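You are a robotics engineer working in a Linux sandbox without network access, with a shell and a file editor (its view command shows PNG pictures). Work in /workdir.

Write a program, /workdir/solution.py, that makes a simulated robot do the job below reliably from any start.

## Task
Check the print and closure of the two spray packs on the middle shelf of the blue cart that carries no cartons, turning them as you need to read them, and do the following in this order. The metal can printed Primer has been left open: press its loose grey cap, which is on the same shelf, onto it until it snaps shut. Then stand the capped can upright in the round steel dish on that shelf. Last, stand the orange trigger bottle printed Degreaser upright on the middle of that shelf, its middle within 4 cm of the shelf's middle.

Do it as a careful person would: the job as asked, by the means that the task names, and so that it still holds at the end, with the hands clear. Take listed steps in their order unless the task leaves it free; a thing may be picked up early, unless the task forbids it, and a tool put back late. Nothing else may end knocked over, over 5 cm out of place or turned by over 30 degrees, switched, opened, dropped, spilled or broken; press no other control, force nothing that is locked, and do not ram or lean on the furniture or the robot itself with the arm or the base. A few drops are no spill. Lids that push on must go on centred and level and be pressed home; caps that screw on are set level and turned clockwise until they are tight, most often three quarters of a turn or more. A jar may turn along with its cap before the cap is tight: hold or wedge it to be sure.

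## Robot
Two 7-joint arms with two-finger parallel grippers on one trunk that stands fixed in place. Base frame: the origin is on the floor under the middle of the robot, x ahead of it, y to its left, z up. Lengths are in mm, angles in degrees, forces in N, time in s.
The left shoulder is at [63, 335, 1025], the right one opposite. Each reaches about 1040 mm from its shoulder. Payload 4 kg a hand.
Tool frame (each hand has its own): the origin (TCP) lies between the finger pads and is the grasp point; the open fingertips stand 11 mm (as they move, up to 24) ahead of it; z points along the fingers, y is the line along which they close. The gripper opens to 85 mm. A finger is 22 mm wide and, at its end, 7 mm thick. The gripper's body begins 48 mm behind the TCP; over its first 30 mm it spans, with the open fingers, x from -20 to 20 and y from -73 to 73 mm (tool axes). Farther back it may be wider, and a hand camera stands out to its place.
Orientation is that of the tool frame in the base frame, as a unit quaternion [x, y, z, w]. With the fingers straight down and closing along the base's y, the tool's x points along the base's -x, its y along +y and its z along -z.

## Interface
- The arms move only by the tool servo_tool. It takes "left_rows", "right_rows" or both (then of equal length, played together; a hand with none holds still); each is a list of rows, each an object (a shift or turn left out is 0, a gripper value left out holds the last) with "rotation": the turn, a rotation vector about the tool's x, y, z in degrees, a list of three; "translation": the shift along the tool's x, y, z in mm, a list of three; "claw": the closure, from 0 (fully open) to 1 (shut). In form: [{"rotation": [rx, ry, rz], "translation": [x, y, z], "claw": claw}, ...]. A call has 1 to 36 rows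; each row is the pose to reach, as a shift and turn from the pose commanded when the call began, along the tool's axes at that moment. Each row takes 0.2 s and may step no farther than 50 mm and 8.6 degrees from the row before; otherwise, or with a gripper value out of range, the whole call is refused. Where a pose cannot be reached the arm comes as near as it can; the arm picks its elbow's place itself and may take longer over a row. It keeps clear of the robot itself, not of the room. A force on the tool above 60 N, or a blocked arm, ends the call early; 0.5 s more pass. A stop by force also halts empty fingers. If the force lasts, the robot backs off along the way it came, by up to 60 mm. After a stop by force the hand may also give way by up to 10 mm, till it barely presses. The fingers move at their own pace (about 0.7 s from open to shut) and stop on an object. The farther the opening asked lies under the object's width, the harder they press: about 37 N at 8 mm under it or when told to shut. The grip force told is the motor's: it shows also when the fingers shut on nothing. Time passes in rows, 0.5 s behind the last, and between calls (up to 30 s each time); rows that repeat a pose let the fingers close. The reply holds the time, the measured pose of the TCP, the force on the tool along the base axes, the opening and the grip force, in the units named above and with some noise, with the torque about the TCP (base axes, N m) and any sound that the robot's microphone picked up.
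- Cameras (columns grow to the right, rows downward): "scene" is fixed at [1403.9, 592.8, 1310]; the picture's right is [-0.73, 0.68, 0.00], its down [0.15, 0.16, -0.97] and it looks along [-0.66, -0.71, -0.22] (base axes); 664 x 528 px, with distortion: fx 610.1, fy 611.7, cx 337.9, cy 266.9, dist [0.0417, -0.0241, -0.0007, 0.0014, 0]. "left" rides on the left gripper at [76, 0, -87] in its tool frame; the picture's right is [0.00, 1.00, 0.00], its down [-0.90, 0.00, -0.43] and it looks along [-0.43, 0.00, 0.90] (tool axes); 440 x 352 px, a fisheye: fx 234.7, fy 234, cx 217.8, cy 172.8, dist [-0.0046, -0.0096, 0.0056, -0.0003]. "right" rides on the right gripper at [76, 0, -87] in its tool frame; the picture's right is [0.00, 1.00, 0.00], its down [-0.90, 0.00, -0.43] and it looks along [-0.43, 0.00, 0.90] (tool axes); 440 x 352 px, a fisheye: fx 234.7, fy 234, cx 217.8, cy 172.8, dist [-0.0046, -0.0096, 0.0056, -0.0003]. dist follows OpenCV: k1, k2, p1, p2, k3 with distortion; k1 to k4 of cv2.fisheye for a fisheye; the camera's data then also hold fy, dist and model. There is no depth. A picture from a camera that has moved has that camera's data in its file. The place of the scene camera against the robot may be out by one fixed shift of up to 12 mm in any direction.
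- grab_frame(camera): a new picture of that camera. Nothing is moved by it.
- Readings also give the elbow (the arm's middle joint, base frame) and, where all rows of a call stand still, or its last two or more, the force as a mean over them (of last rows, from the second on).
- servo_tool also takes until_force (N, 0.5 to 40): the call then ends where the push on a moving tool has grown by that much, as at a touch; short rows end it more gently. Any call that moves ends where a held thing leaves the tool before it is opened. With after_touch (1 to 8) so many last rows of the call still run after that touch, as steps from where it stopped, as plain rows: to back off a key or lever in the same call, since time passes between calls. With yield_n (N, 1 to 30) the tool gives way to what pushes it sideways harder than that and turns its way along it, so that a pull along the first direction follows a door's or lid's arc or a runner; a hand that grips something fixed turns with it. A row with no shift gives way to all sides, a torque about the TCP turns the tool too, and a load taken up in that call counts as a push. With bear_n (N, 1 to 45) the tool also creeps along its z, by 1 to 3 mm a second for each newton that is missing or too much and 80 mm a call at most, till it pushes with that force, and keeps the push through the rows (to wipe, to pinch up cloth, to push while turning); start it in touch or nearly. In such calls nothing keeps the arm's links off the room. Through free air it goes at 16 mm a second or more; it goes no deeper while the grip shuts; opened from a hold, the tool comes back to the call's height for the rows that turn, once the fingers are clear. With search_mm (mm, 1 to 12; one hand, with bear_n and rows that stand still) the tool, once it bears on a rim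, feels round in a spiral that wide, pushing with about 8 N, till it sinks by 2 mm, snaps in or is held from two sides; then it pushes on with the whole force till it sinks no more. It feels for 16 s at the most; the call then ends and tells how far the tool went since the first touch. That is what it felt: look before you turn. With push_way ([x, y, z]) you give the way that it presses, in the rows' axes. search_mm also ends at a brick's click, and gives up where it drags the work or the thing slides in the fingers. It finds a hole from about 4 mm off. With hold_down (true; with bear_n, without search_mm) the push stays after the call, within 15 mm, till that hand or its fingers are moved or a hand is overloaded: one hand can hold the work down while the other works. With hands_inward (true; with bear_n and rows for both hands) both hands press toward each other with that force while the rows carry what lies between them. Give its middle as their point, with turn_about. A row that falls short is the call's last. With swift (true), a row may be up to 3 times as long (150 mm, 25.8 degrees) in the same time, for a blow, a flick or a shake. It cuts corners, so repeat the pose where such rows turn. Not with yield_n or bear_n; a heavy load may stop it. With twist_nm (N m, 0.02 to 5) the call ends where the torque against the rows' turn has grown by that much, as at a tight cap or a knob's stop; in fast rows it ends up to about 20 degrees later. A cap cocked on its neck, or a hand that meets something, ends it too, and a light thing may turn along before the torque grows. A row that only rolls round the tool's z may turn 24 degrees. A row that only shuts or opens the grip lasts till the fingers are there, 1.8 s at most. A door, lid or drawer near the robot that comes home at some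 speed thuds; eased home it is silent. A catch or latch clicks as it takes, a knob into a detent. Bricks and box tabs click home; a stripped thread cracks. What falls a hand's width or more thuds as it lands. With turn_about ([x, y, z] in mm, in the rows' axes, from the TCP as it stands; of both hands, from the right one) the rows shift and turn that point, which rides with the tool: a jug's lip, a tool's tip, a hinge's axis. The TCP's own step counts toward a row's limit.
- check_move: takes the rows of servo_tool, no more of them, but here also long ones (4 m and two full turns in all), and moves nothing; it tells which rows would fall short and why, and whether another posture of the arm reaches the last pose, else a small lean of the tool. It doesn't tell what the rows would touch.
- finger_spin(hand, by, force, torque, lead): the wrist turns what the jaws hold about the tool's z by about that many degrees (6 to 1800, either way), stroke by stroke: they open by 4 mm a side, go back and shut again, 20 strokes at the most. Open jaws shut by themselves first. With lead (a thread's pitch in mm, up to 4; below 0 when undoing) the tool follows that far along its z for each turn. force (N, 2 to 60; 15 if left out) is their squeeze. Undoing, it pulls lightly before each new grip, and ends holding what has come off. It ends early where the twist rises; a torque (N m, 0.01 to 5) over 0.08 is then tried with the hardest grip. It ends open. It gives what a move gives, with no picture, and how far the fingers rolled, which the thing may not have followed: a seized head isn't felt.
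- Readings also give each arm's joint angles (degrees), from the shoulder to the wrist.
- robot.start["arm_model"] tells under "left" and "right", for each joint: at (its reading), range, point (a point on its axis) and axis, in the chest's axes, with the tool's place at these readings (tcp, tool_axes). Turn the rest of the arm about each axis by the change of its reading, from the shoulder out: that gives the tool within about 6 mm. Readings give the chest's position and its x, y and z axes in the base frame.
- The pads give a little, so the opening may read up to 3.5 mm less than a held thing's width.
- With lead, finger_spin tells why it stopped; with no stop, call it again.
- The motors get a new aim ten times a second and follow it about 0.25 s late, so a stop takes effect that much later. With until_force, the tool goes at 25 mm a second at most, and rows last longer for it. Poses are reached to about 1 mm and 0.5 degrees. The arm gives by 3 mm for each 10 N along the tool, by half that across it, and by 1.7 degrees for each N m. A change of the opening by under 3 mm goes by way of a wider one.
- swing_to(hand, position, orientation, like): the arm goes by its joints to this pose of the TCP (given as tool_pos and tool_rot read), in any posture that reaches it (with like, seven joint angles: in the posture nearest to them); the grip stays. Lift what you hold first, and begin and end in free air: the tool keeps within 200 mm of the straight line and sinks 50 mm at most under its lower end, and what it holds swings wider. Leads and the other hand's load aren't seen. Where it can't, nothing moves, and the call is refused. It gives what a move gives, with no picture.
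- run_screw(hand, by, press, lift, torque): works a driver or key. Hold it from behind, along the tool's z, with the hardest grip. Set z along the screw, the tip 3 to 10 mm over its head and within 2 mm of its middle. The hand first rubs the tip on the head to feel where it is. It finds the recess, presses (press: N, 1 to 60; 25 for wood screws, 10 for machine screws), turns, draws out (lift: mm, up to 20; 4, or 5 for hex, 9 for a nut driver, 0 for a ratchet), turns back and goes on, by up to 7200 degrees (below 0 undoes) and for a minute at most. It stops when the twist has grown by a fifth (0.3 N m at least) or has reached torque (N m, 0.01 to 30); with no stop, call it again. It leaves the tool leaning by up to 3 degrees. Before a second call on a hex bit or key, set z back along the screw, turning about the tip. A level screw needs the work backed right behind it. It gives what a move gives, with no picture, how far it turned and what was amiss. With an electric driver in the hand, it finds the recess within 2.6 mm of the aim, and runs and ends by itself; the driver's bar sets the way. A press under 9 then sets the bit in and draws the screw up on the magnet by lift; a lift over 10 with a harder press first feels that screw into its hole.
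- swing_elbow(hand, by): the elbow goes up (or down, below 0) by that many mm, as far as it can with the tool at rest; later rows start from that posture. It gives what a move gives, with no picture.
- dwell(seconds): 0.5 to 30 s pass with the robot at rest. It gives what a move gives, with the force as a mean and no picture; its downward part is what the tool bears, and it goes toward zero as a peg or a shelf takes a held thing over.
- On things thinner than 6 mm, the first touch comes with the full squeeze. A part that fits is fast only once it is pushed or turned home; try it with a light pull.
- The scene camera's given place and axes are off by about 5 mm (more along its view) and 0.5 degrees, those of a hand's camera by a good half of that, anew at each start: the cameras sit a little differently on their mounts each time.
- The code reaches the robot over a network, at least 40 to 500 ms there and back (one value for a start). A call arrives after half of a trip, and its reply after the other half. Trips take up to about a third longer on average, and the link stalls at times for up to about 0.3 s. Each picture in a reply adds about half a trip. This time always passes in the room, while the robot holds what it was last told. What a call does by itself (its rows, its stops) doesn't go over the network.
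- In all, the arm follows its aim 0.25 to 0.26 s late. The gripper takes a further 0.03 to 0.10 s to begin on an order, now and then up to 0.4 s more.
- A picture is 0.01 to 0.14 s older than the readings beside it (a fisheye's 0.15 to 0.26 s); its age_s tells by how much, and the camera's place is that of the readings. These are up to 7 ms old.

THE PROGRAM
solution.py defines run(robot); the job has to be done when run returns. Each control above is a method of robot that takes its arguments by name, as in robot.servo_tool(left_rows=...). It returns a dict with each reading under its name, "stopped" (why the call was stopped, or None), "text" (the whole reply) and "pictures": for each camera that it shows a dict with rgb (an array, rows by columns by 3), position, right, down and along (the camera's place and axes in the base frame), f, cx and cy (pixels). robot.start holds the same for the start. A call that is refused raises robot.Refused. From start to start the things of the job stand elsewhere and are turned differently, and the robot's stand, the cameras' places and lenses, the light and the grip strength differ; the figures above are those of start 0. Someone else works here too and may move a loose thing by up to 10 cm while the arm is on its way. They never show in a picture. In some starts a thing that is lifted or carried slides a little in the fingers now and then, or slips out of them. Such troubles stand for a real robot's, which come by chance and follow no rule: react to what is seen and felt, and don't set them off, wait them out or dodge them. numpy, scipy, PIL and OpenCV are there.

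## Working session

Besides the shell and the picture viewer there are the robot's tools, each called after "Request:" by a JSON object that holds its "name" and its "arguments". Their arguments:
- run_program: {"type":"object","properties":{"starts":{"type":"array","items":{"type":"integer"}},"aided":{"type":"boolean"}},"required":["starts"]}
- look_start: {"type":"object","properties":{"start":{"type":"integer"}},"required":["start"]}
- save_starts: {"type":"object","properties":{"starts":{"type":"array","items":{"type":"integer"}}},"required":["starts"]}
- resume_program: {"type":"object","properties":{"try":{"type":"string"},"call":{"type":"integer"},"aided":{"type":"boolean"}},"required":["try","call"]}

Start 0 reads:
clock: 0.0
left_tool_pos: [353.3, 129.2, 1193.2]
left_tool_rot: [-0.001, 1.0, -0.001, 0.001]
left_force: [1.1, 0.3, 0.5]
left_wrist_torque: [0.0, 0.03, 0.02]
left_opening: 85.0
left_grip_force: 0.0
left_joint angles: [28.7, 6.5, -6.5, 72.6, 0.8, 100.8, 144.9]
left_elbow: [101.7, 313.8, 1441.1]
right_tool_pos: [347.4, -144.4, 1192.9]
right_tool_rot: [0.0, 1.0, 0.0, 0.0]
right_force: [-0.1, 0.3, 0.0]
right_wrist_torque: [0.02, 0.03, 0.0]
right_opening: 85.0
right_grip_force: 0.0
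right_joint angles: [30.9, 4.6, -1.9, 74.7, 0.2, 100.7, 147.2]
right_elbow: [88.0, -317.3, 1445.0]
chest position: [-0.0, -0.1, 1024.9]
chest axes: [[1.0, -0.0002, 0.0], [0.0002, 1.0, 0.0], [0.0, 0.0, 1.0]]
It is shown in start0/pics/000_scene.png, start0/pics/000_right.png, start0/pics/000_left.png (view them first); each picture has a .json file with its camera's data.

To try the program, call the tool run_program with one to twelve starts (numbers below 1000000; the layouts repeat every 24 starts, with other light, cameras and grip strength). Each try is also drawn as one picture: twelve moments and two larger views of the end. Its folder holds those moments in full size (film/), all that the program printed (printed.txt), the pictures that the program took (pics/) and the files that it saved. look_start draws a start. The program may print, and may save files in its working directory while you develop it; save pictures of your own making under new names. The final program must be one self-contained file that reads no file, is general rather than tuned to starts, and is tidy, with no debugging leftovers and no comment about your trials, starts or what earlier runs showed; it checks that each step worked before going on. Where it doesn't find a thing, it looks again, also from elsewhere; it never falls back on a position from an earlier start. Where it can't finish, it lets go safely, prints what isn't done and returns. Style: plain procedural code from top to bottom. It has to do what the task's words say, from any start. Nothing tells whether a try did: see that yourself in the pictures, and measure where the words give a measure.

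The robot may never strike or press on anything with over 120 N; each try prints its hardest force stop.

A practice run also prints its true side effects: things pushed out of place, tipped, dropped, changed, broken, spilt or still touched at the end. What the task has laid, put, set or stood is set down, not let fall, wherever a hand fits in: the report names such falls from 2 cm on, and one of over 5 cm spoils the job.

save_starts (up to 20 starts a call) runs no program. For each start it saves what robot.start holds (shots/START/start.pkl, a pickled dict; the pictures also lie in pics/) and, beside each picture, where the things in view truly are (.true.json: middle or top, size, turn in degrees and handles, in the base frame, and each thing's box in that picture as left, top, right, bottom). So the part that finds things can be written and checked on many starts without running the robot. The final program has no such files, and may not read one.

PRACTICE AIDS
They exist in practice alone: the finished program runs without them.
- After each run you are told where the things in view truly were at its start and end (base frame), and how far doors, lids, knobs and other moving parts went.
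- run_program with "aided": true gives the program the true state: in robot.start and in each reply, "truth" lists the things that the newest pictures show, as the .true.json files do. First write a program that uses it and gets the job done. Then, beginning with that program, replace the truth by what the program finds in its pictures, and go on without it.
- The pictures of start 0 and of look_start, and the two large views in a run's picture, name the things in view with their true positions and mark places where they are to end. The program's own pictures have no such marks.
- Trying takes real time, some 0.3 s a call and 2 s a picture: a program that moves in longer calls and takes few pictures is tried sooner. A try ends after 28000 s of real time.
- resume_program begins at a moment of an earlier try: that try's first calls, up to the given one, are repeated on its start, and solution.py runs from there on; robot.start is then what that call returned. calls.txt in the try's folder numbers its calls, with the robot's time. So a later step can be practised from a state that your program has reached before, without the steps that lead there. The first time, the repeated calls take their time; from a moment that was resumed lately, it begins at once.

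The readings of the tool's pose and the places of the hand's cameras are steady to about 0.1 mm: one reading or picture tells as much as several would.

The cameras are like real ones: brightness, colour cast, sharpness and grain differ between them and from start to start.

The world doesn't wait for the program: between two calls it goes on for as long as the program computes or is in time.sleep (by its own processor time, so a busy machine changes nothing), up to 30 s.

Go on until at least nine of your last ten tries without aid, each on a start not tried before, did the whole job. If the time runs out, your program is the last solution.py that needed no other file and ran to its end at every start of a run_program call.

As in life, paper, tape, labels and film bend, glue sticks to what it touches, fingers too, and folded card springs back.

```bash
cd /workdir; ls -laR . | head -50; cat start0/pics/*.json; nproc; free -g; python3 -V; pip list 2>/dev/null
```

```text
.:
total 16
drwxr-xr-x  4 agent agent 4096 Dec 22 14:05 .
drwxr-xr-x 22 root  root  4096 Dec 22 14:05 ..
drwxr-xr-x  2 agent agent 4096 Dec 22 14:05 pics
drwxr-xr-x  3 agent agent 4096 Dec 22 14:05 start0

./pics:
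total 8
drwxr-xr-x 2 agent agent 4096 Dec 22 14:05 .
drwxr-xr-x 4 agent agent 4096 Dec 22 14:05 ..

./start0:
total 12
drwxr-xr-x 3 agent agent 4096 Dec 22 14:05 .
drwxr-xr-x 4 agent agent 4096 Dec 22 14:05 ..
drwxr-xr-x 2 agent agent 4096 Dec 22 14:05 pics

./start0/pics:
total 896
drwxr-xr-x 2 agent agent   4096 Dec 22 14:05 .
drwxr-xr-x 3 agent agent   4096 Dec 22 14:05 ..
-rw-r--r-- 1 agent agent    273 Jan  1  1970 000_left.json
-rw-r--r-- 1 agent agent 221352 Jan  1  1970 000_left.png
-rw-r--r-- 1 agent agent    274 Jan  1  1970 000_right.json
-rw-r--r-- 1 agent agent 208723 Jan  1  1970 000_right.png
-rw-r--r-- 1 agent agent    275 Jan  1  1970 000_scene.json
-rw-r--r-- 1 agent agent 459707 Jan  1  1970 000_scene.png
{"position": [276.0, 128.6, 1279.4], "right": [-0.0011, 1.0, -0.0018], "down": [0.9016, 0.0017, 0.4327], "along": [0.4327, -0.0011, -0.9016], "f": 234.7, "cx": 217.8, "cy": 172.8, "fy": 234.0, "dist": [-0.0046, -0.0096, 0.0056, -0.0003], "model": "fisheye", "age_s": 0.169}{"position": [270.8, -144.3, 1279.7], "right": [0.0012, 1.0, -0.0005], "down": [0.9024, -0.0009, 0.4309], "along": [0.4309, -0.0009, -0.9024], "f": 234.7, "cx": 217.8, "cy": 172.8, "fy": 234.0, "dist": [-0.0046, -0.0096, 0.0056, -0.0003], "model": "fisheye", "age_s": 0.175}{"position": [1403.9, 592.8, 1310.0], "right": [-0.732, 0.6813, 0.0], "down": [0.1516, 0.1629, -0.9749], "along": [-0.6642, -0.7136, -0.2225], "f": 610.1, "cx": 337.9, "cy": 266.9, "fy": 611.7, "dist": [0.0417, -0.0241, -0.0007, 0.0014, 0], "model": "radial", "age_s": 0.027}2
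               total        used        free      shared  buff/cache   available
Mem:               3           0           3           0           0           3
Swap:              0           0           0
Python 3.13.15
```

View /workdir/start0/pics/000_scene.png

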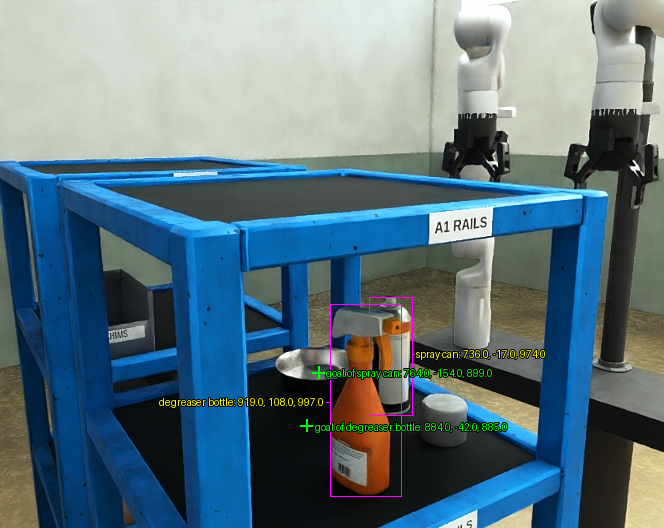

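View /workdir/start0/pics/000_right.png

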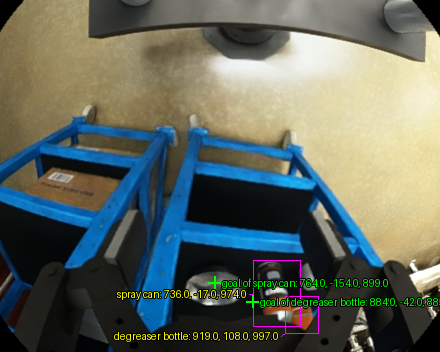

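View /workdir/start0/pics/000_left.png

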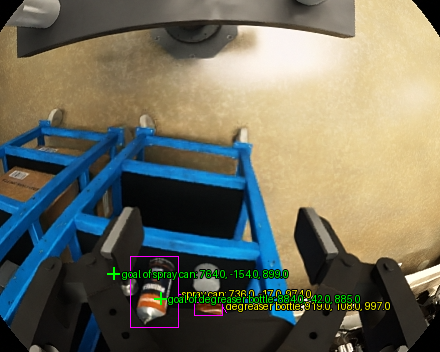

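Request:
{"name": "save_starts", "arguments": {"starts": [0,1,2,3,4,5,6,7,8,9,10,11,12,13,14,15,16,17,18,19]}}

```text
shots/0: start.pkl, pics/000_scene.true.json, pics/000_right.true.json, pics/000_left.true.json
shots/1: start.pkl, pics/000_scene.true.json, pics/000_right.true.json, pics/000_left.true.json
shots/2: start.pkl, pics/000_scene.true.json, pics/000_right.true.json, pics/000_left.true.json
shots/3: start.pkl, pics/000_scene.true.json, pics/000_right.true.json, pics/000_left.true.json
shots/4: start.pkl, pics/000_scene.true.json, pics/000_right.true.json, pics/000_left.true.json
shots/5: start.pkl, pics/000_scene.true.json, pics/000_right.true.json, pics/000_left.true.json
shots/6: start.pkl, pics/000_scene.true.json, pics/000_right.true.json, pics/000_left.true.json
shots/7: start.pkl, pics/000_scene.true.json, pics/000_right.true.json, pics/000_left.true.json
shots/8: start.pkl, pics/000_scene.true.json, pics/000_right.true.json, pics/000_left.true.json
shots/9: start.pkl, pics/000_scene.true.json, pics/000_right.true.json, pics/000_left.true.json
shots/10: start.pkl, pics/000_scene.true.json, pics/000_right.true.json, pics/000_left.true.json
shots/11: start.pkl, pics/000_scene.true.json, pics/000_right.true.json, pics/000_left.true.json
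shots/12: start.pkl, pics/000_scene.true.json, pics/000_right.true.json, pics/000_left.true.json
shots/13: start.pkl, pics/000_scene.true.json, pics/000_right.true.json, pics/000_left.true.json
shots/14: start.pkl, pics/000_scene.true.json, pics/000_right.true.json, pics/000_left.true.json
shots/15: start.pkl, pics/000_scene.true.json, pics/000_right.true.json, pics/000_left.true.json
shots/16: start.pkl, pics/000_scene.true.json, pics/000_right.true.json, pics/000_left.true.json
shots/17: start.pkl, pics/000_scene.true.json, pics/000_right.true.json, pics/000_left.true.json
shots/18: start.pkl, pics/000_scene.true.json, pics/000_right.true.json, pics/000_left.true.json
shots/19: start.pkl, pics/000_scene.true.json, pics/000_right.true.json, pics/000_left.true.json
```

```bash
cd /workdir; ls -R shots | head -40; python3 -c "
import numpy, scipy, cv2, PIL; print(numpy.__version__, scipy.__version__, cv2.__version__, PIL.__version__)"; python3 -c "import matplotlib; print(matplotlib.__version__)"; which gcc g++; fc-list | head
```

```text
shots:
0
1
10
11
12
13
14
15
16
17
18
19
2
3
4
5
6
7
8
9

shots/0:
pics
start.pkl

shots/0/pics:
000_left.json
000_left.png
000_left.true.json
000_right.json
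000_right.png
000_right.true.json
000_scene.json
000_scene.png
000_scene.true.json

shots/1:
pics
start.pkl
2.3.5 1.16.1 4.12.0 12.3.0Traceback (most recent call last):
  File "<string>", line 1, in <module>
    import matplotlib; print(matplotlib.__version__)
    ^^^^^^^^^^^^^^^^^
ModuleNotFoundError: No module named 'matplotlib'
which: no gcc in (/usr/local/sbin:/usr/local/bin:/usr/sbin:/usr/bin:/sbin:/bin)
which: no g++ in (/usr/local/sbin:/usr/local/bin:/usr/sbin:/usr/bin:/sbin:/bin)
bash: fc-list: command not found
```

Request:
{"name": "save_starts", "arguments": {"starts": [20,21,22,23]}}

```text
shots/20: start.pkl, pics/000_scene.true.json, pics/000_right.true.json, pics/000_left.true.json
shots/21: start.pkl, pics/000_scene.true.json, pics/000_right.true.json, pics/000_left.true.json
shots/22: start.pkl, pics/000_scene.true.json, pics/000_right.true.json, pics/000_left.true.json
shots/23: start.pkl, pics/000_scene.true.json, pics/000_right.true.json, pics/000_left.true.json
```

```bash
cd /workdir; cat shots/0/pics/000_scene.true.json; echo; python3 -c "
import pickle
s=pickle.load(open('shots/0/start.pkl','rb'))
for k,v in s.items():
    if k=='pictures':
        for c,p in v.items(): print(c,{a:(b.shape if a=='rgb' else b) for a,b in p.items()})
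    else: print(k,':',v)
"
```

```text
{"time_s": 0.0, "things": [{"name": "spray can", "centre": [736.0, -17.0, 974.0], "size": [66.0, 66.0, 179.0], "yaw": -90.0, "tilt": 0, "foot_top_z": [885.0, 1063.0], "box": [369, 297, 412, 415]}, {"name": "dish", "top": [764.0, -154.0, 899.0], "size": [94.0, 94.0], "yaw": -90.0}, {"name": "degreaser bottle", "centre": [919.0, 108.0, 997.0], "size": [99.0, 52.0, 225.0], "yaw": -90.0, "tilt": 0, "foot_top_z": [885.0, 1110.0], "box": [330, 304, 401, 496]}, {"name": "left blue cart middle shelf", "top": [884.0, -42.0, 885.0], "size": [440.0, 400.0], "yaw": -100.0}]}
stopped : None
text : clock: 0.0
left_tool_pos: [353.3, 129.2, 1193.2]
left_tool_rot: [-0.001, 1.0, -0.001, 0.001]
left_force: [1.1, 0.3, 0.5]
left_wrist_torque: [0.0, 0.03, 0.02]
left_opening: 85.0
left_grip_force: 0.0
left_joint angles: [28.7, 6.5, -6.5, 72.6, 0.8, 100.8, 144.9]
left_elbow: [101.7, 313.8, 1441.1]
right_tool_pos: [347.4, -144.4, 1192.9]
right_tool_rot: [0.0, 1.0, 0.0, 0.0]
right_force: [-0.1, 0.3, 0.0]
right_wrist_torque: [0.02, 0.03, 0.0]
right_opening: 85.0
right_grip_force: 0.0
right_joint angles: [30.9, 4.6, -1.9, 74.7, 0.2, 100.7, 147.2]
right_elbow: [88.0, -317.3, 1445.0]
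chest position: [-0.0, -0.1, 1024.9]
chest axes: [[1.0, -0.0002, 0.0], [0.0002, 1.0, 0.0], [0.0, 0.0, 1.0]]
clock : 0.0
left_tool_pos : [353.3, 129.2, 1193.2]
left_tool_rot : [-0.001, 1.0, -0.001, 0.001]
left_force : [1.1, 0.3, 0.5]
left_wrist_torque : [0.0, 0.03, 0.02]
left_opening : 85.0
left_grip_force : 0.0
left_joint angles : [28.7, 6.5, -6.5, 72.6, 0.8, 100.8, 144.9]
left_elbow : [101.7, 313.8, 1441.1]
right_tool_pos : [347.4, -144.4, 1192.9]
right_tool_rot : [0.0, 1.0, 0.0, 0.0]
right_force : [-0.1, 0.3, 0.0]
right_wrist_torque : [0.02, 0.03, 0.0]
right_opening : 85.0
right_grip_force : 0.0
right_joint angles : [30.9, 4.6, -1.9, 74.7, 0.2, 100.7, 147.2]
right_elbow : [88.0, -317.3, 1445.0]
chest position : [-0.0, -0.1, 1024.9]
chest axes : [[1.0, -0.0002, 0.0], [0.0002, 1.0, 0.0], [0.0, 0.0, 1.0]]
scene {'position': array([1403.9,  592.8, 1310. ]), 'right': array([-0.732 ,  0.6813,  0.    ]), 'down': array([ 0.1516,  0.1629, -0.9749]), 'along': array([-0.6642, -0.7136, -0.2225]), 'f': 610.1, 'cx': 337.9, 'cy': 266.9, 'fy': 611.7, 'dist': array([ 0.0417, -0.0241, -0.0007,  0.0014,  0.    ]), 'model': 'radial', 'age_s': 0.027, 'rgb': (528, 664, 3)}
right {'position': array([ 270.8, -144.3, 1279.7]), 'right': array([ 1.2e-03,  1.0e+00, -5.0e-04]), 'down': array([ 9.024e-01, -9.000e-04,  4.309e-01]), 'along': array([ 4.309e-01, -9.000e-04, -9.024e-01]), 'f': 234.7, 'cx': 217.8, 'cy': 172.8, 'fy': 234.0, 'dist': array([-0.0046, -0.0096,  0.0056, -0.0003]), 'model': 'fisheye', 'age_s': 0.175, 'rgb': (352, 440, 3)}
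left {'position': array([ 276. ,  128.6, 1279.4]), 'right': array([-0.0011,  1.    , -0.0018]), 'down': array([0.9016, 0.0017, 0.4327]), 'along': array([ 0.4327, -0.0011, -0.9016]), 'f': 234.7, 'cx': 217.8, 'cy': 172.8, 'fy': 234.0, 'dist': array([-0.0046, -0.0096,  0.0056, -0.0003]), 'model': 'fisheye', 'age_s': 0.169, 'rgb': (352, 440, 3)}
arm_model : {'left': {'at': [28.73, 6.5, -6.47, 72.58, 0.76, 100.84, 144.87], 'range': [[-175.0, 175.0], [-126.0, 126.0], [-175.0, 175.0], [2.0, 145.0], [-175.0, 175.0], [-117.0, 117.0], [-175.0, 175.0]], 'point': [[60.0, 330.0, -128.4], [62.6, 334.7, 0.0], [86.5, 328.9, 209.0], [103.8, 312.2, 418.1], [267.7, 189.6, 457.8], [352.7, 129.7, 478.0], [353.0, 129.4, 310.5]], 'axis': [[0.0, 0.0, -1.0], [0.4806, 0.8769, 0.0], [0.0993, -0.0544, 0.9936], [0.5758, 0.8175, -0.0128], [0.804, -0.5634, 0.1901], [0.5738, 0.819, 0.0003], [0.0019, -0.001, -1.0]], 'slides': [False, False, False, False, False, False, False], 'tcp': [353.2, 129.3, 168.5], 'tool_axes': [[-1.0, -0.0021, -0.0019], [-0.0021, 1.0, -0.001], [0.0019, -0.001, -1.0]]}, 'right': {'at': [30.91, 4.58, -1.94, 74.74, 0.16, 100.68, 147.16], 'range': [[-175.0, 175.0], [-126.0, 126.0], [-175.0, 175.0], [2.0, 145.0], [-175.0, 175.0], [-117.0, 117.0], [-175.0, 175.0]], 'point': [[60.0, -330.0, -128.4], [62.8, -334.6, 0.0], [80.4, -331.5, 209.7], [91.4, -317.5, 419.4], [260.1, -201.1, 458.1], [347.4, -144.5, 477.7], [347.4, -144.4, 310.3]], 'axis': [[0.0, 0.0, 1.0], [-0.5137, 0.8579, 0.0], [-0.0685, -0.041, -0.9968], [-0.5424, 0.8401, 0.0027], [-0.8258, -0.5326, -0.1854], [-0.542, 0.8404, 0.0], [-0.0001, -0.0001, 1.0]], 'slides': [False, False, False, False, False, False, False], 'tcp': [347.4, -144.4, 168.2], 'tool_axes': [[-1.0, 0.0003, -0.0001], [0.0003, 1.0, 0.0001], [0.0001, 0.0001, -1.0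]]}}
```

```bash
cd /workdir; python3 -c "
import json,pickle,numpy as np
for i in range(24):
    s=pickle.load(open(f'shots/{i}/start.pkl','rb'))
    T={}
    for c in ('scene','left','right'):
        for t in json.load(open(f'shots/{i}/pics/000_{c}.true.json'))['things']: T[t['name']]=t
    p=s['pictures']['scene']
    print(i,'cam',p['position'],p['along'],p['rgb'].shape,p['f'],p['model'],'| hand',s['pictures']['left']['rgb'].shape,s['pictures']['left']['f'],s['pictures']['left']['model'],s['left_tool_pos'],s['right_tool_pos'],s['chest position'])
    for n,t in T.items(): print('    ',n,t.get('centre',t.get('top')),t['size'],t['yaw'],t.get('foot_top_z',''))
"
python3 -c "
from PIL import Image
for k in range(4):
    M=Image.new('RGB',(664*3,528*2))
    for j in range(6):
        im=Image.open(f'/workdir/shots/{k*6+j}/pics/000_scene.png'); M.paste(im,((j%3)*664,(j//3)*528))
    M.save(f'/workdir/pics/m{k}.png')
"
```

```text
0 cam [1403.9  592.8 1310. ] [-0.6642 -0.7136 -0.2225] (528, 664, 3) 610.1 radial | hand (352, 440, 3) 234.7 fisheye [353.3, 129.2, 1193.2] [347.4, -144.4, 1192.9] [-0.0, -0.1, 1024.9]
     spray can [736.0, -17.0, 974.0] [66.0, 66.0, 179.0] -90.0 [885.0, 1063.0]
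     dish [764.0, -154.0, 899.0] [94.0, 94.0] -90.0 
     degreaser bottle [919.0, 108.0, 997.0] [99.0, 52.0, 225.0] -90.0 [885.0, 1110.0]
     left blue cart middle shelf [884.0, -42.0, 885.0] [440.0, 400.0] -100.0 
1 cam [1501.7  945.8 1494.1] [-0.5706 -0.763  -0.3037] (528, 664, 3) 699.5 radial | hand (352, 440, 3) 234.7 fisheye [352.6, 131.5, 1217.0] [346.8, -146.1, 1192.9] [0.1, -0.1, 1024.7]
     spray can [737.0, 1.0, 974.0] [66.0, 66.0, 179.0] -90.0 [885.0, 1063.0]
     dish [765.0, -136.0, 899.0] [94.0, 94.0] -90.0 
     degreaser bottle [920.0, 126.0, 997.0] [99.0, 52.0, 225.0] -90.0 [885.0, 1110.0]
     left blue cart middle shelf [885.0, -24.0, 885.0] [440.0, 400.0] -100.0 
2 cam [ -12.7 1153.2 1973.5] [ 0.4028 -0.7415 -0.5366] (528, 664, 3) 699.5 radial | hand (352, 440, 3) 234.7 fisheye [360.6, 107.2, 1193.2] [344.4, -151.3, 1192.8] [0.1, 0.1, 1024.9]
     spray can [787.0, -89.0, 974.0] [66.0, 66.0, 179.0] -90.0 [885.0, 1063.0]
     dish [815.0, -226.0, 899.0] [94.0, 94.0] -90.0 
     degreaser bottle [970.0, 36.0, 997.0] [99.0, 52.0, 225.0] -90.0 [885.0, 1110.0]
     left blue cart middle shelf [935.0, -114.0, 885.0] [440.0, 400.0] -100.0 
3 cam [2574.9 1900.3 1565. ] [-0.6398 -0.7507 -0.1645] (528, 664, 3) 699.5 radial | hand (352, 440, 3) 234.7 fisheye [372.1, 56.6, 1193.1] [376.5, -264.2, 1193.1] [-0.1, 0.0, 1024.5]
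     spray can [787.0, -200.0, 974.0] [66.0, 66.0, 179.0] -90.0 [885.0, 1063.0]
     dish [815.0, -337.0, 899.0] [94.0, 94.0] -90.0 
     degreaser bottle [970.0, -75.0, 997.0] [99.0, 52.0, 225.0] -90.0 [885.0, 1110.0]
     left blue cart middle shelf [935.0, -225.0, 885.0] [440.0, 400.0] -100.0 
4 cam [ 963.9 1492.1 1485.5] [-0.1623 -0.9583 -0.2351] (528, 664, 3) 699.5 radial | hand (352, 440, 3) 234.7 fisheye [362.0, 102.8, 1193.0] [294.2, -234.5, 1261.8] [0.1, -0.1, 1024.9]
     spray can [737.0, -184.0, 974.0] [66.0, 66.0, 179.0] -90.0 [885.0, 1063.0]
     dish [765.0, -321.0, 899.0] [94.0, 94.0] -90.0 
     degreaser bottle [920.0, -59.0, 997.0] [99.0, 52.0, 225.0] -90.0 [885.0, 1110.0]
     left blue cart middle shelf [885.0, -209.0, 885.0] [440.0, 400.0] -100.0 
5 cam [  41.2  988.9 1508.2] [ 0.5002 -0.7989 -0.334 ] (528, 664, 3) 699.5 radial | hand (352, 440, 3) 234.7 fisheye [349.8, 139.0, 1192.9] [356.4, -120.4, 1193.1] [0.0, 0.1, 1024.9]
     spray can [822.0, -17.0, 974.0] [66.0, 66.0, 179.0] -90.0 [885.0, 1063.0]
     dish [850.0, -153.0, 899.0] [94.0, 94.0] -90.0 
     degreaser bottle [1005.0, 109.0, 997.0] [99.0, 52.0, 225.0] -90.0 [885.0, 1110.0]
     left blue cart middle shelf [970.0, -42.0, 885.0] [440.0, 400.0] -100.0 
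6 cam [ 757.7  942.4 1389.2] [-0.079  -0.9347 -0.3465] (528, 664, 3) 635.7 radial | hand (352, 440, 3) 234.7 fisheye [388.3, 246.9, 1193.3] [359.8, -109.8, 1193.1] [0.1, -0.1, 1024.8]
     spray can [787.0, 49.0, 974.0] [66.0, 66.0, 179.0] -90.0 [885.0, 1063.0]
     dish [815.0, -88.0, 899.0] [94.0, 94.0] -90.0 
     degreaser bottle [970.0, 174.0, 997.0] [99.0, 52.0, 225.0] -90.0 [885.0, 1110.0]
     left blue cart middle shelf [935.0, 24.0, 885.0] [440.0, 400.0] -100.0 
7 cam [1391.3  547.3 1241. ] [-0.6589 -0.7371 -0.1501] (528, 664, 3) 699.5 radial | hand (352, 440, 3) 234.7 fisheye [337.1, 166.9, 1193.0] [354.6, -125.2, 1193.1] [0.0, -0.0, 1024.7]
     spray can [666.0, -17.0, 974.0] [66.0, 66.0, 179.0] -90.0 [885.0, 1063.0]
     dish [694.0, -154.0, 899.0] [94.0, 94.0] -90.0 
     degreaser bottle [849.0, 108.0, 997.0] [99.0, 52.0, 225.0] -90.0 [885.0, 1110.0]
     left blue cart middle shelf [814.0, -42.0, 885.0] [440.0, 400.0] -100.0 
     lid [679.0, 100.0, 911.0] [66.0, 66.0, 51.0] -90.0 [885.0, 936.0]
8 cam [1312.   975.8 1431.7] [-0.4785 -0.8446 -0.2401] (528, 664, 3) 699.5 radial | hand (352, 440, 3) 234.7 fisheye [359.3, 111.7, 1193.0] [337.9, -165.2, 1192.9] [-0.0, -0.1, 1024.8]
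     spray can [687.0, -79.0, 974.0] [66.0, 66.0, 179.0] -90.0 [885.0, 1063.0]
     dish [715.0, -216.0, 899.0] [94.0, 94.0] -90.0 
     degreaser bottle [870.0, 46.0, 997.0] [99.0, 52.0, 225.0] -90.0 [885.0, 1110.0]
     left blue cart middle shelf [835.0, -104.0, 885.0] [440.0, 400.0] -100.0 
     lid [700.0, 38.0, 911.0] [66.0, 66.0, 51.0] -90.0 [885.0, 936.0]
9 cam [-356.5 1261.1 1470.1] [ 0.6166 -0.7495 -0.2411] (528, 664, 3) 699.5 radial | hand (352, 440, 3) 234.7 fisheye [337.6, 165.9, 1219.2] [357.9, -116.3, 1193.0] [0.1, -0.0, 1025.0]
     spray can [677.0, 33.0, 974.0] [66.0, 66.0, 179.0] -90.0 [885.0, 1063.0]
     dish [705.0, -103.0, 899.0] [94.0, 94.0] -90.0 
     degreaser bottle [860.0, 159.0, 997.0] [99.0, 52.0, 225.0] -90.0 [885.0, 1110.0]
     left blue cart middle shelf [825.0, 8.0, 885.0] [440.0, 400.0] -100.0 
10 cam [ 327.5  555.  1624.7] [ 0.4335 -0.7058 -0.5602] (528, 664, 3) 699.5 radial | hand (352, 440, 3) 234.7 fisheye [360.9, 105.7, 1192.9] [327.0, -186.1, 1193.0] [-0.0, -0.1, 1024.9]
     spray can [787.0, -181.0, 974.0] [66.0, 66.0, 179.0] -90.0 [885.0, 1063.0]
     dish [815.0, -318.0, 899.0] [94.0, 94.0] -90.0 
     degreaser bottle [970.0, -56.0, 997.0] [99.0, 52.0, 225.0] -90.0 [885.0, 1110.0]
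     left blue cart middle shelf [935.0, -206.0, 885.0] [440.0, 400.0] -100.0 
11 cam [ -11.5 1158.6 2029.6] [ 0.3989 -0.7181 -0.5703] (528, 664, 3) 699.5 radial | hand (352, 440, 3) 234.7 fisheye [349.4, 139.2, 1193.2] [346.9, -145.3, 1193.0] [0.1, 0.1, 1024.8]
     spray can [787.0, -42.0, 974.0] [66.0, 66.0, 179.0] -90.0 [885.0, 1063.0]
     dish [815.0, -179.0, 899.0] [94.0, 94.0] -90.0 
     degreaser bottle [970.0, 83.0, 997.0] [99.0, 52.0, 225.0] -90.0 [885.0, 1110.0]
     left blue cart middle shelf [935.0, -67.0, 885.0] [440.0, 400.0] -100.0 
12 cam [1450.4  470.8 1343.6] [-0.6875 -0.6803 -0.2539] (528, 664, 3) 544.4 radial | hand (352, 440, 3) 234.7 fisheye [363.9, 95.6, 1222.8] [377.9, -262.6, 1193.1] [0.1, -0.1, 1024.9]
     spray can [787.0, -160.0, 974.0] [66.0, 66.0, 179.0] -90.0 [885.0, 1063.0]
     dish [815.0, -297.0, 899.0] [94.0, 94.0] -90.0 
     degreaser bottle [970.0, -35.0, 997.0] [99.0, 52.0, 225.0] -90.0 [885.0, 1110.0]
     left blue cart middle shelf [935.0, -185.0, 885.0] [440.0, 400.0] -100.0 
13 cam [ 840.6 1093.5 1359.3] [-0.1408 -0.9641 -0.2252] (528, 664, 3) 699.5 radial | hand (352, 440, 3) 234.7 fisheye [370.2, 67.5, 1221.4] [328.5, -183.3, 1193.0] [0.2, -0.0, 1025.0]
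     spray can [687.0, -133.0, 974.0] [66.0, 66.0, 179.0] -90.0 [885.0, 1063.0]
     dish [715.0, -270.0, 899.0] [94.0, 94.0] -90.0 
     degreaser bottle [870.0, -8.0, 997.0] [99.0, 52.0, 225.0] -90.0 [885.0, 1110.0]
     left blue cart middle shelf [835.0, -158.0, 885.0] [440.0, 400.0] -100.0 
14 cam [-177.9 1302.6 1511.6] [ 0.5424 -0.801  -0.2533] (528, 664, 3) 699.5 radial | hand (352, 440, 3) 234.7 fisheye [352.4, 131.9, 1193.1] [333.3, -174.5, 1192.9] [-0.0, 0.0, 1024.9]
     spray can [811.0, -67.0, 974.0] [66.0, 66.0, 179.0] -90.0 [885.0, 1063.0]
     dish [839.0, -204.0, 899.0] [94.0, 94.0] -90.0 
     degreaser bottle [994.0, 58.0, 997.0] [99.0, 52.0, 225.0] -90.0 [885.0, 1110.0]
     left blue cart middle shelf [959.0, -92.0, 885.0] [440.0, 400.0] -100.0 
15 cam [  88.9  591.1 1566. ] [ 0.6698 -0.5333 -0.5167] (528, 664, 3) 699.5 radial | hand (352, 440, 3) 234.7 fisheye [389.2, 244.9, 1193.2] [359.7, -110.0, 1192.9] [0.2, -0.1, 1024.9]
     spray can [787.0, 109.0, 974.0] [66.0, 66.0, 179.0] -90.0 [885.0, 1063.0]
     dish [815.0, -28.0, 899.0] [94.0, 94.0] -90.0 
     degreaser bottle [970.0, 234.0, 997.0] [99.0, 52.0, 225.0] -90.0 [885.0, 1110.0]
     left blue cart middle shelf [935.0, 84.0, 885.0] [440.0, 400.0] -100.0 
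16 cam [-309.8 1201.2 1730.4] [ 0.6136 -0.6876 -0.3881] (528, 664, 3) 699.5 radial | hand (352, 440, 3) 234.7 fisheye [344.6, 151.2, 1193.0] [342.4, -156.1, 1192.9] [0.1, 0.1, 1025.0]
     spray can [777.0, 33.0, 974.0] [66.0, 66.0, 179.0] -90.0 [885.0, 1063.0]
     dish [805.0, -104.0, 899.0] [94.0, 94.0] -90.0 
     degreaser bottle [960.0, 158.0, 997.0] [99.0, 52.0, 225.0] -90.0 [885.0, 1110.0]
     left blue cart middle shelf [925.0, 8.0, 885.0] [440.0, 400.0] -100.0 
17 cam [-156.4 1286.6 2008.2] [ 0.4935 -0.6768 -0.5463] (528, 664, 3) 699.5 radial | hand (352, 440, 3) 234.7 fisheye [306.2, 218.7, 1215.8] [368.8, -73.5, 1193.1] [0.2, 0.0, 1025.0]
     spray can [787.0, 133.0, 974.0] [66.0, 66.0, 179.0] -90.0 [885.0, 1063.0]
     dish [815.0, -4.0, 899.0] [94.0, 94.0] -90.0 
     degreaser bottle [970.0, 258.0, 997.0] [99.0, 52.0, 225.0] -90.0 [885.0, 1110.0]
     left blue cart middle shelf [935.0, 108.0, 885.0] [440.0, 400.0] -100.0 
18 cam [ 173.1  783.2 1351.8] [ 0.5012 -0.7983 -0.334 ] (528, 664, 3) 630.6 radial | hand (352, 440, 3) 234.7 fisheye [331.7, 177.5, 1193.2] [366.6, -83.6, 1192.6] [0.1, -0.1, 1024.9]
     spray can [636.0, 83.0, 974.0] [66.0, 66.0, 179.0] -90.0 [885.0, 1063.0]
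     dish [664.0, -53.0, 899.0] [94.0, 94.0] -90.0 
     degreaser bottle [819.0, 209.0, 997.0] [99.0, 52.0, 225.0] -90.0 [885.0, 1110.0]
     left blue cart middle shelf [784.0, 58.0, 885.0] [440.0, 400.0] -100.0 
     steel parts dish [664.0, -53.0, 906.0] [150.0, 146.0, 42.0] -90.0 [885.0, 927.0]
     lid [649.0, 200.0, 911.0] [66.0, 66.0, 51.0] -90.0 [885.0, 936.0]
19 cam [-187.9 1046.  1982.1] [ 0.5495 -0.6458 -0.5301] (528, 664, 3) 699.5 radial | hand (352, 440, 3) 234.7 fisheye [348.5, 142.0, 1193.1] [323.8, -191.6, 1237.7] [-0.1, -0.0, 1024.7]
     spray can [787.0, -99.0, 974.0] [66.0, 66.0, 179.0] -90.0 [885.0, 1063.0]
     dish [815.0, -236.0, 899.0] [94.0, 94.0] -90.0 
     degreaser bottle [970.0, 26.0, 997.0] [99.0, 52.0, 225.0] -90.0 [885.0, 1110.0]
     left blue cart middle shelf [935.0, -124.0, 885.0] [440.0, 400.0] -100.0 
20 cam [ 137.8  912.9 1755.7] [ 0.4267 -0.718  -0.5499] (528, 664, 3) 699.5 radial | hand (352, 440, 3) 234.7 fisheye [337.4, 166.1, 1192.9] [343.4, -153.4, 1193.0] [-0.1, 0.1, 1024.9]
     spray can [710.0, -17.0, 974.0] [66.0, 66.0, 179.0] -90.0 [885.0, 1063.0]
     dish [738.0, -154.0, 899.0] [94.0, 94.0] -90.0 
     degreaser bottle [893.0, 108.0, 997.0] [99.0, 52.0, 225.0] -90.0 [885.0, 1110.0]
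     left blue cart middle shelf [858.0, -42.0, 885.0] [440.0, 400.0] -100.0 
21 cam [4.0000e-01 6.8830e+02 1.3301e+03] [ 0.6772 -0.6855 -0.2675] (528, 664, 3) 694.9 radial | hand (352, 440, 3) 234.7 fisheye [323.3, 192.3, 1232.2] [356.7, -119.0, 1193.1] [-0.0, 0.1, 1024.9]
     spray can [787.0, 126.0, 974.0] [66.0, 66.0, 179.0] -90.0 [885.0, 1063.0]
     dish [815.0, -11.0, 899.0] [94.0, 94.0] -90.0 
     degreaser bottle [970.0, 251.0, 997.0] [99.0, 52.0, 225.0] -90.0 [885.0, 1110.0]
     left blue cart middle shelf [935.0, 101.0, 885.0] [440.0, 400.0] -100.0 
22 cam [ 239.1  637.9 1447.6] [ 0.5408 -0.7424 -0.3955] (528, 664, 3) 699.5 radial | hand (352, 440, 3) 234.7 fisheye [346.8, 145.5, 1193.2] [340.1, -160.4, 1193.0] [0.1, -0.0, 1024.8]
     spray can [787.0, -96.0, 974.0] [66.0, 66.0, 179.0] -90.0 [885.0, 1063.0]
     dish [815.0, -233.0, 899.0] [94.0, 94.0] -90.0 
     degreaser bottle [970.0, 29.0, 997.0] [99.0, 52.0, 225.0] -90.0 [885.0, 1110.0]
     left blue cart middle shelf [935.0, -121.0, 885.0] [440.0, 400.0] -100.0 
23 cam [ 284.2  725.5 1474.7] [ 0.4847 -0.761  -0.4313] (528, 664, 3) 699.5 radial | hand (352, 440, 3) 234.7 fisheye [331.6, 177.8, 1193.1] [352.8, -130.8, 1193.0] [-0.1, -0.1, 1024.7]
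     spray can [775.0, -17.0, 974.0] [66.0, 66.0, 179.0] -90.0 [885.0, 1063.0]
     dish [803.0, -153.0, 899.0] [94.0, 94.0] -90.0 
     degreaser bottle [958.0, 109.0, 997.0] [99.0, 52.0, 225.0] -90.0 [885.0, 1110.0]
     left blue cart middle shelf [923.0, -42.0, 885.0] [440.0, 400.0] -100.0 
```

View /workdir/pics/m0.png

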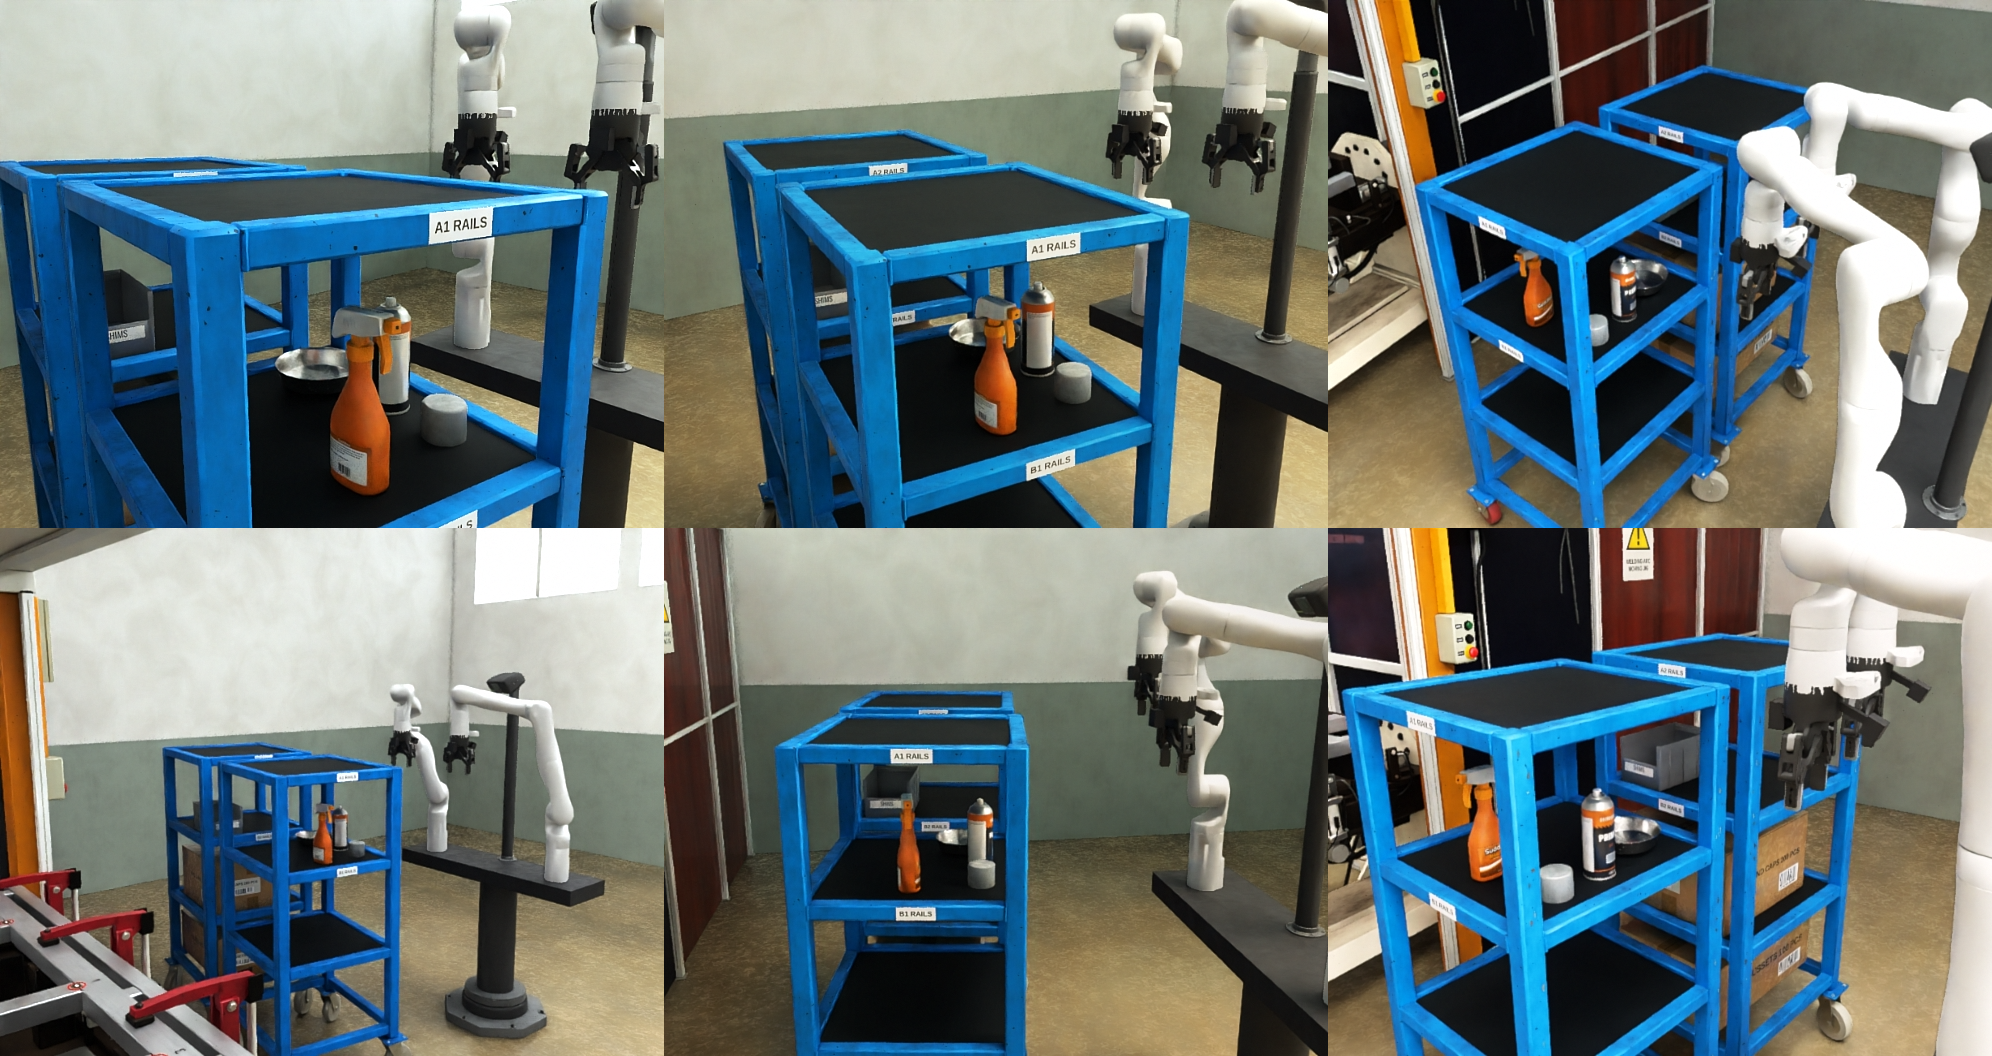

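View /workdir/pics/m1.png

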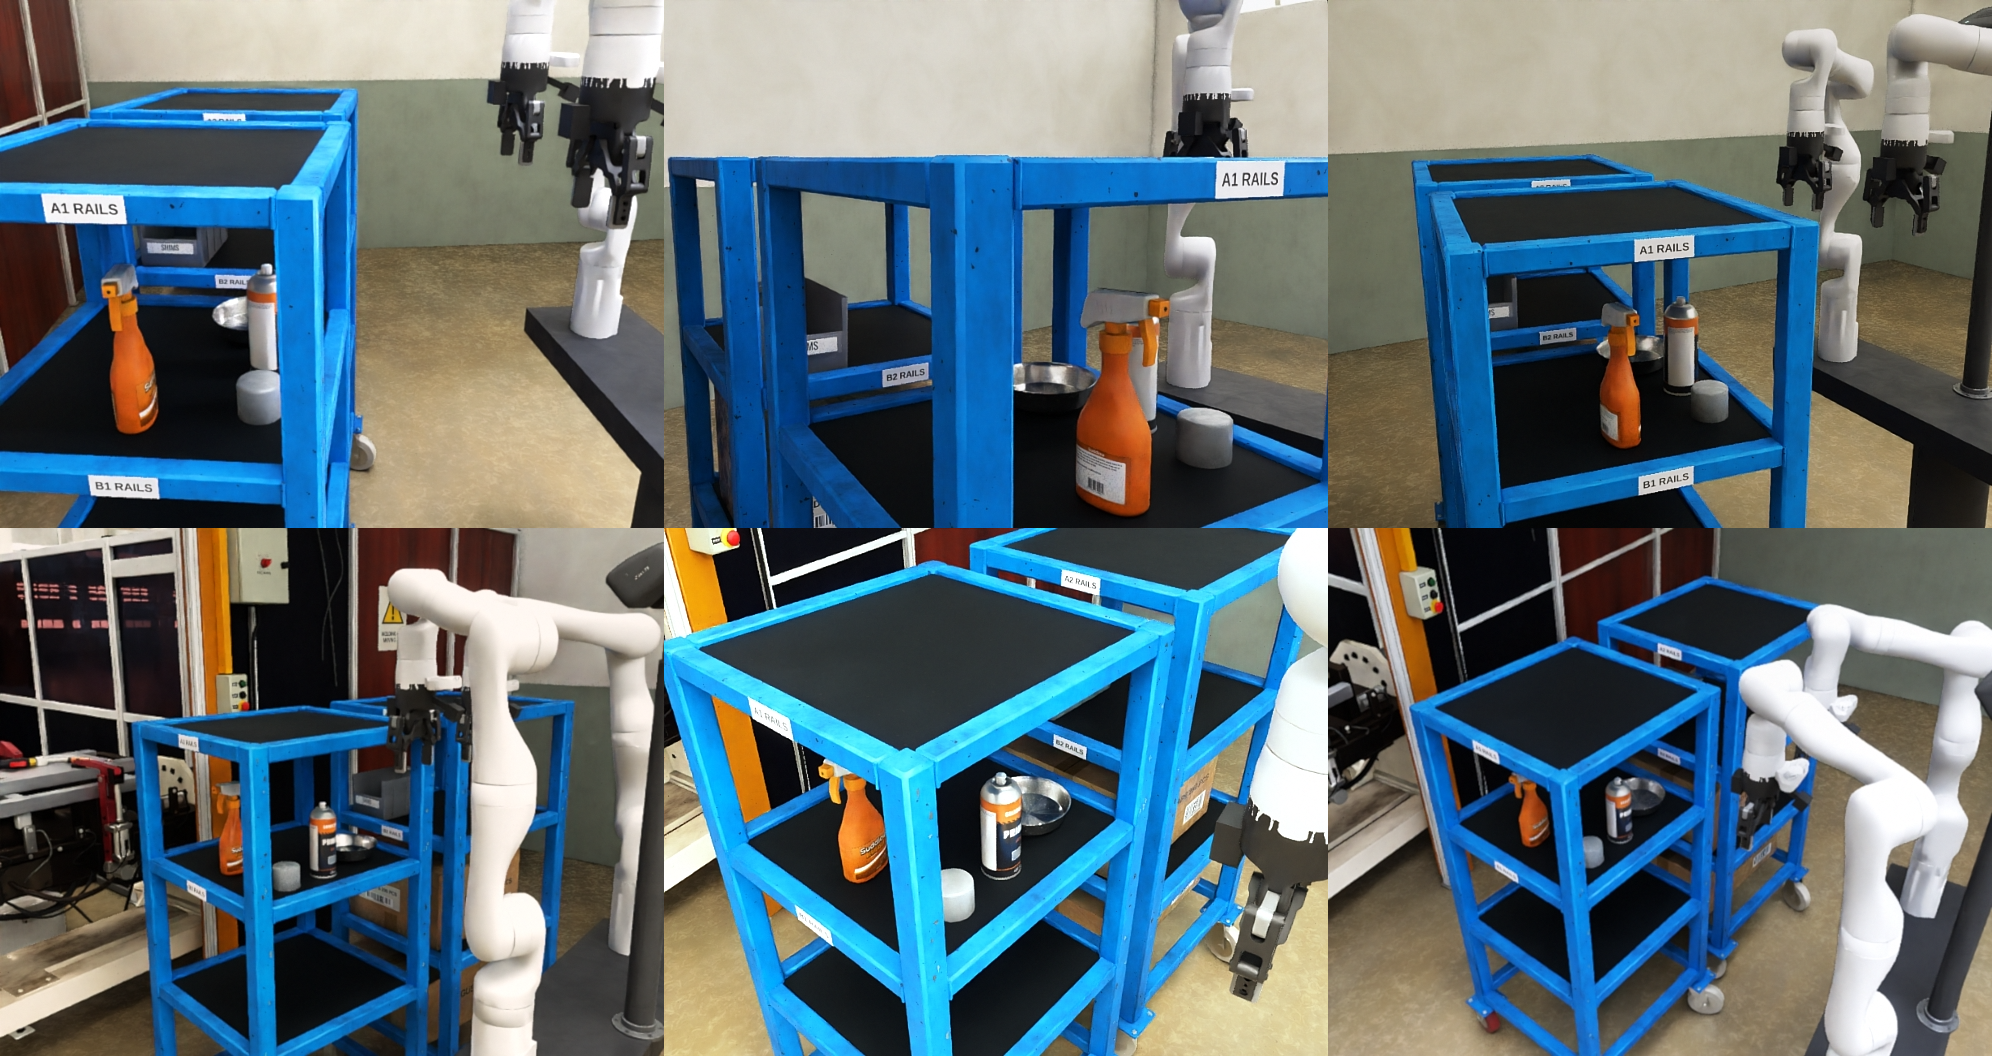

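View /workdir/pics/m3.png

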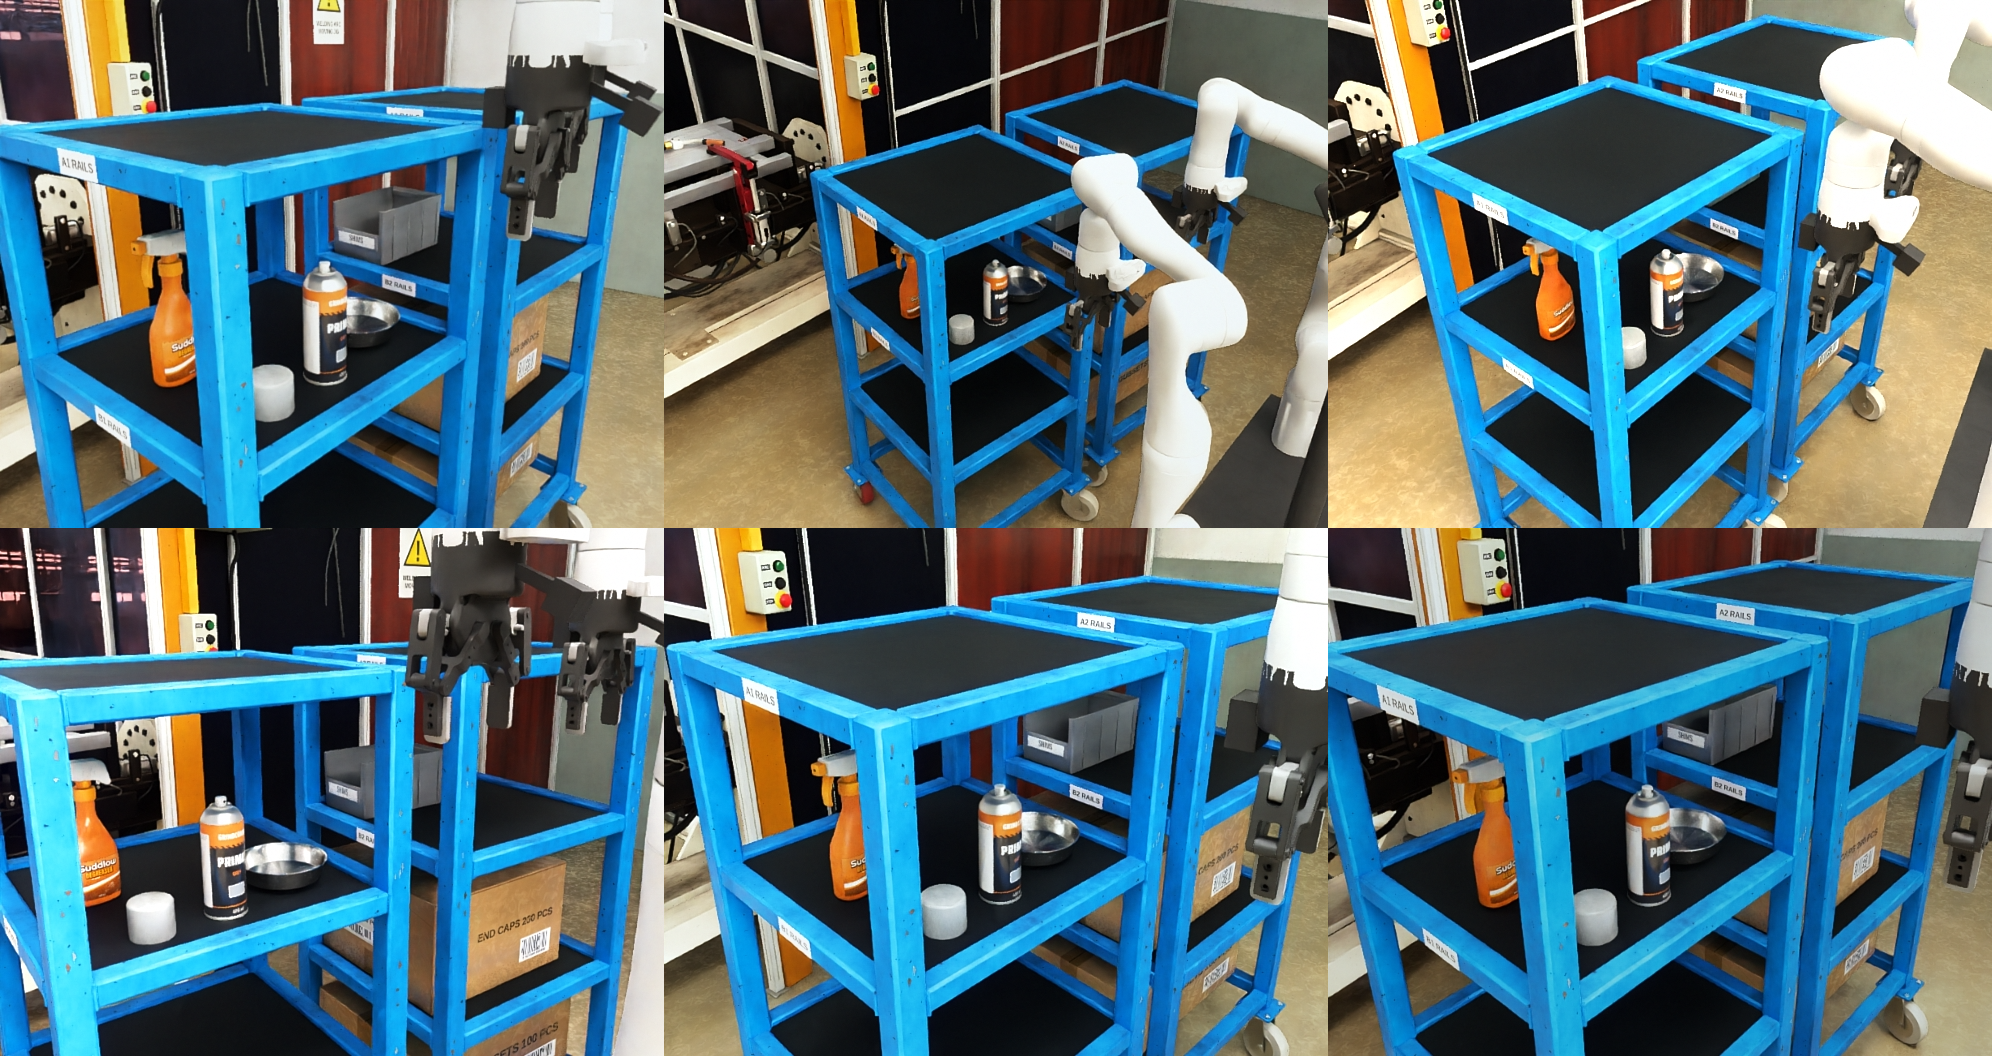

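```bash
cd /workdir; python3 -c "
from PIL import Image
M=Image.new('RGB',(440*4,352*3))
for j,i in enumerate([0,3,5,15,17,18]):
    for k,c in enumerate(['right','left']):
        im=Image.open(f'/workdir/shots/{i}/pics/000_{c}.png'); M.paste(im,(((j%2)*2+k)*440,(j//2)*352))
M.save(f'/workdir/pics/h.png')
"
```

```text
(no output)
```

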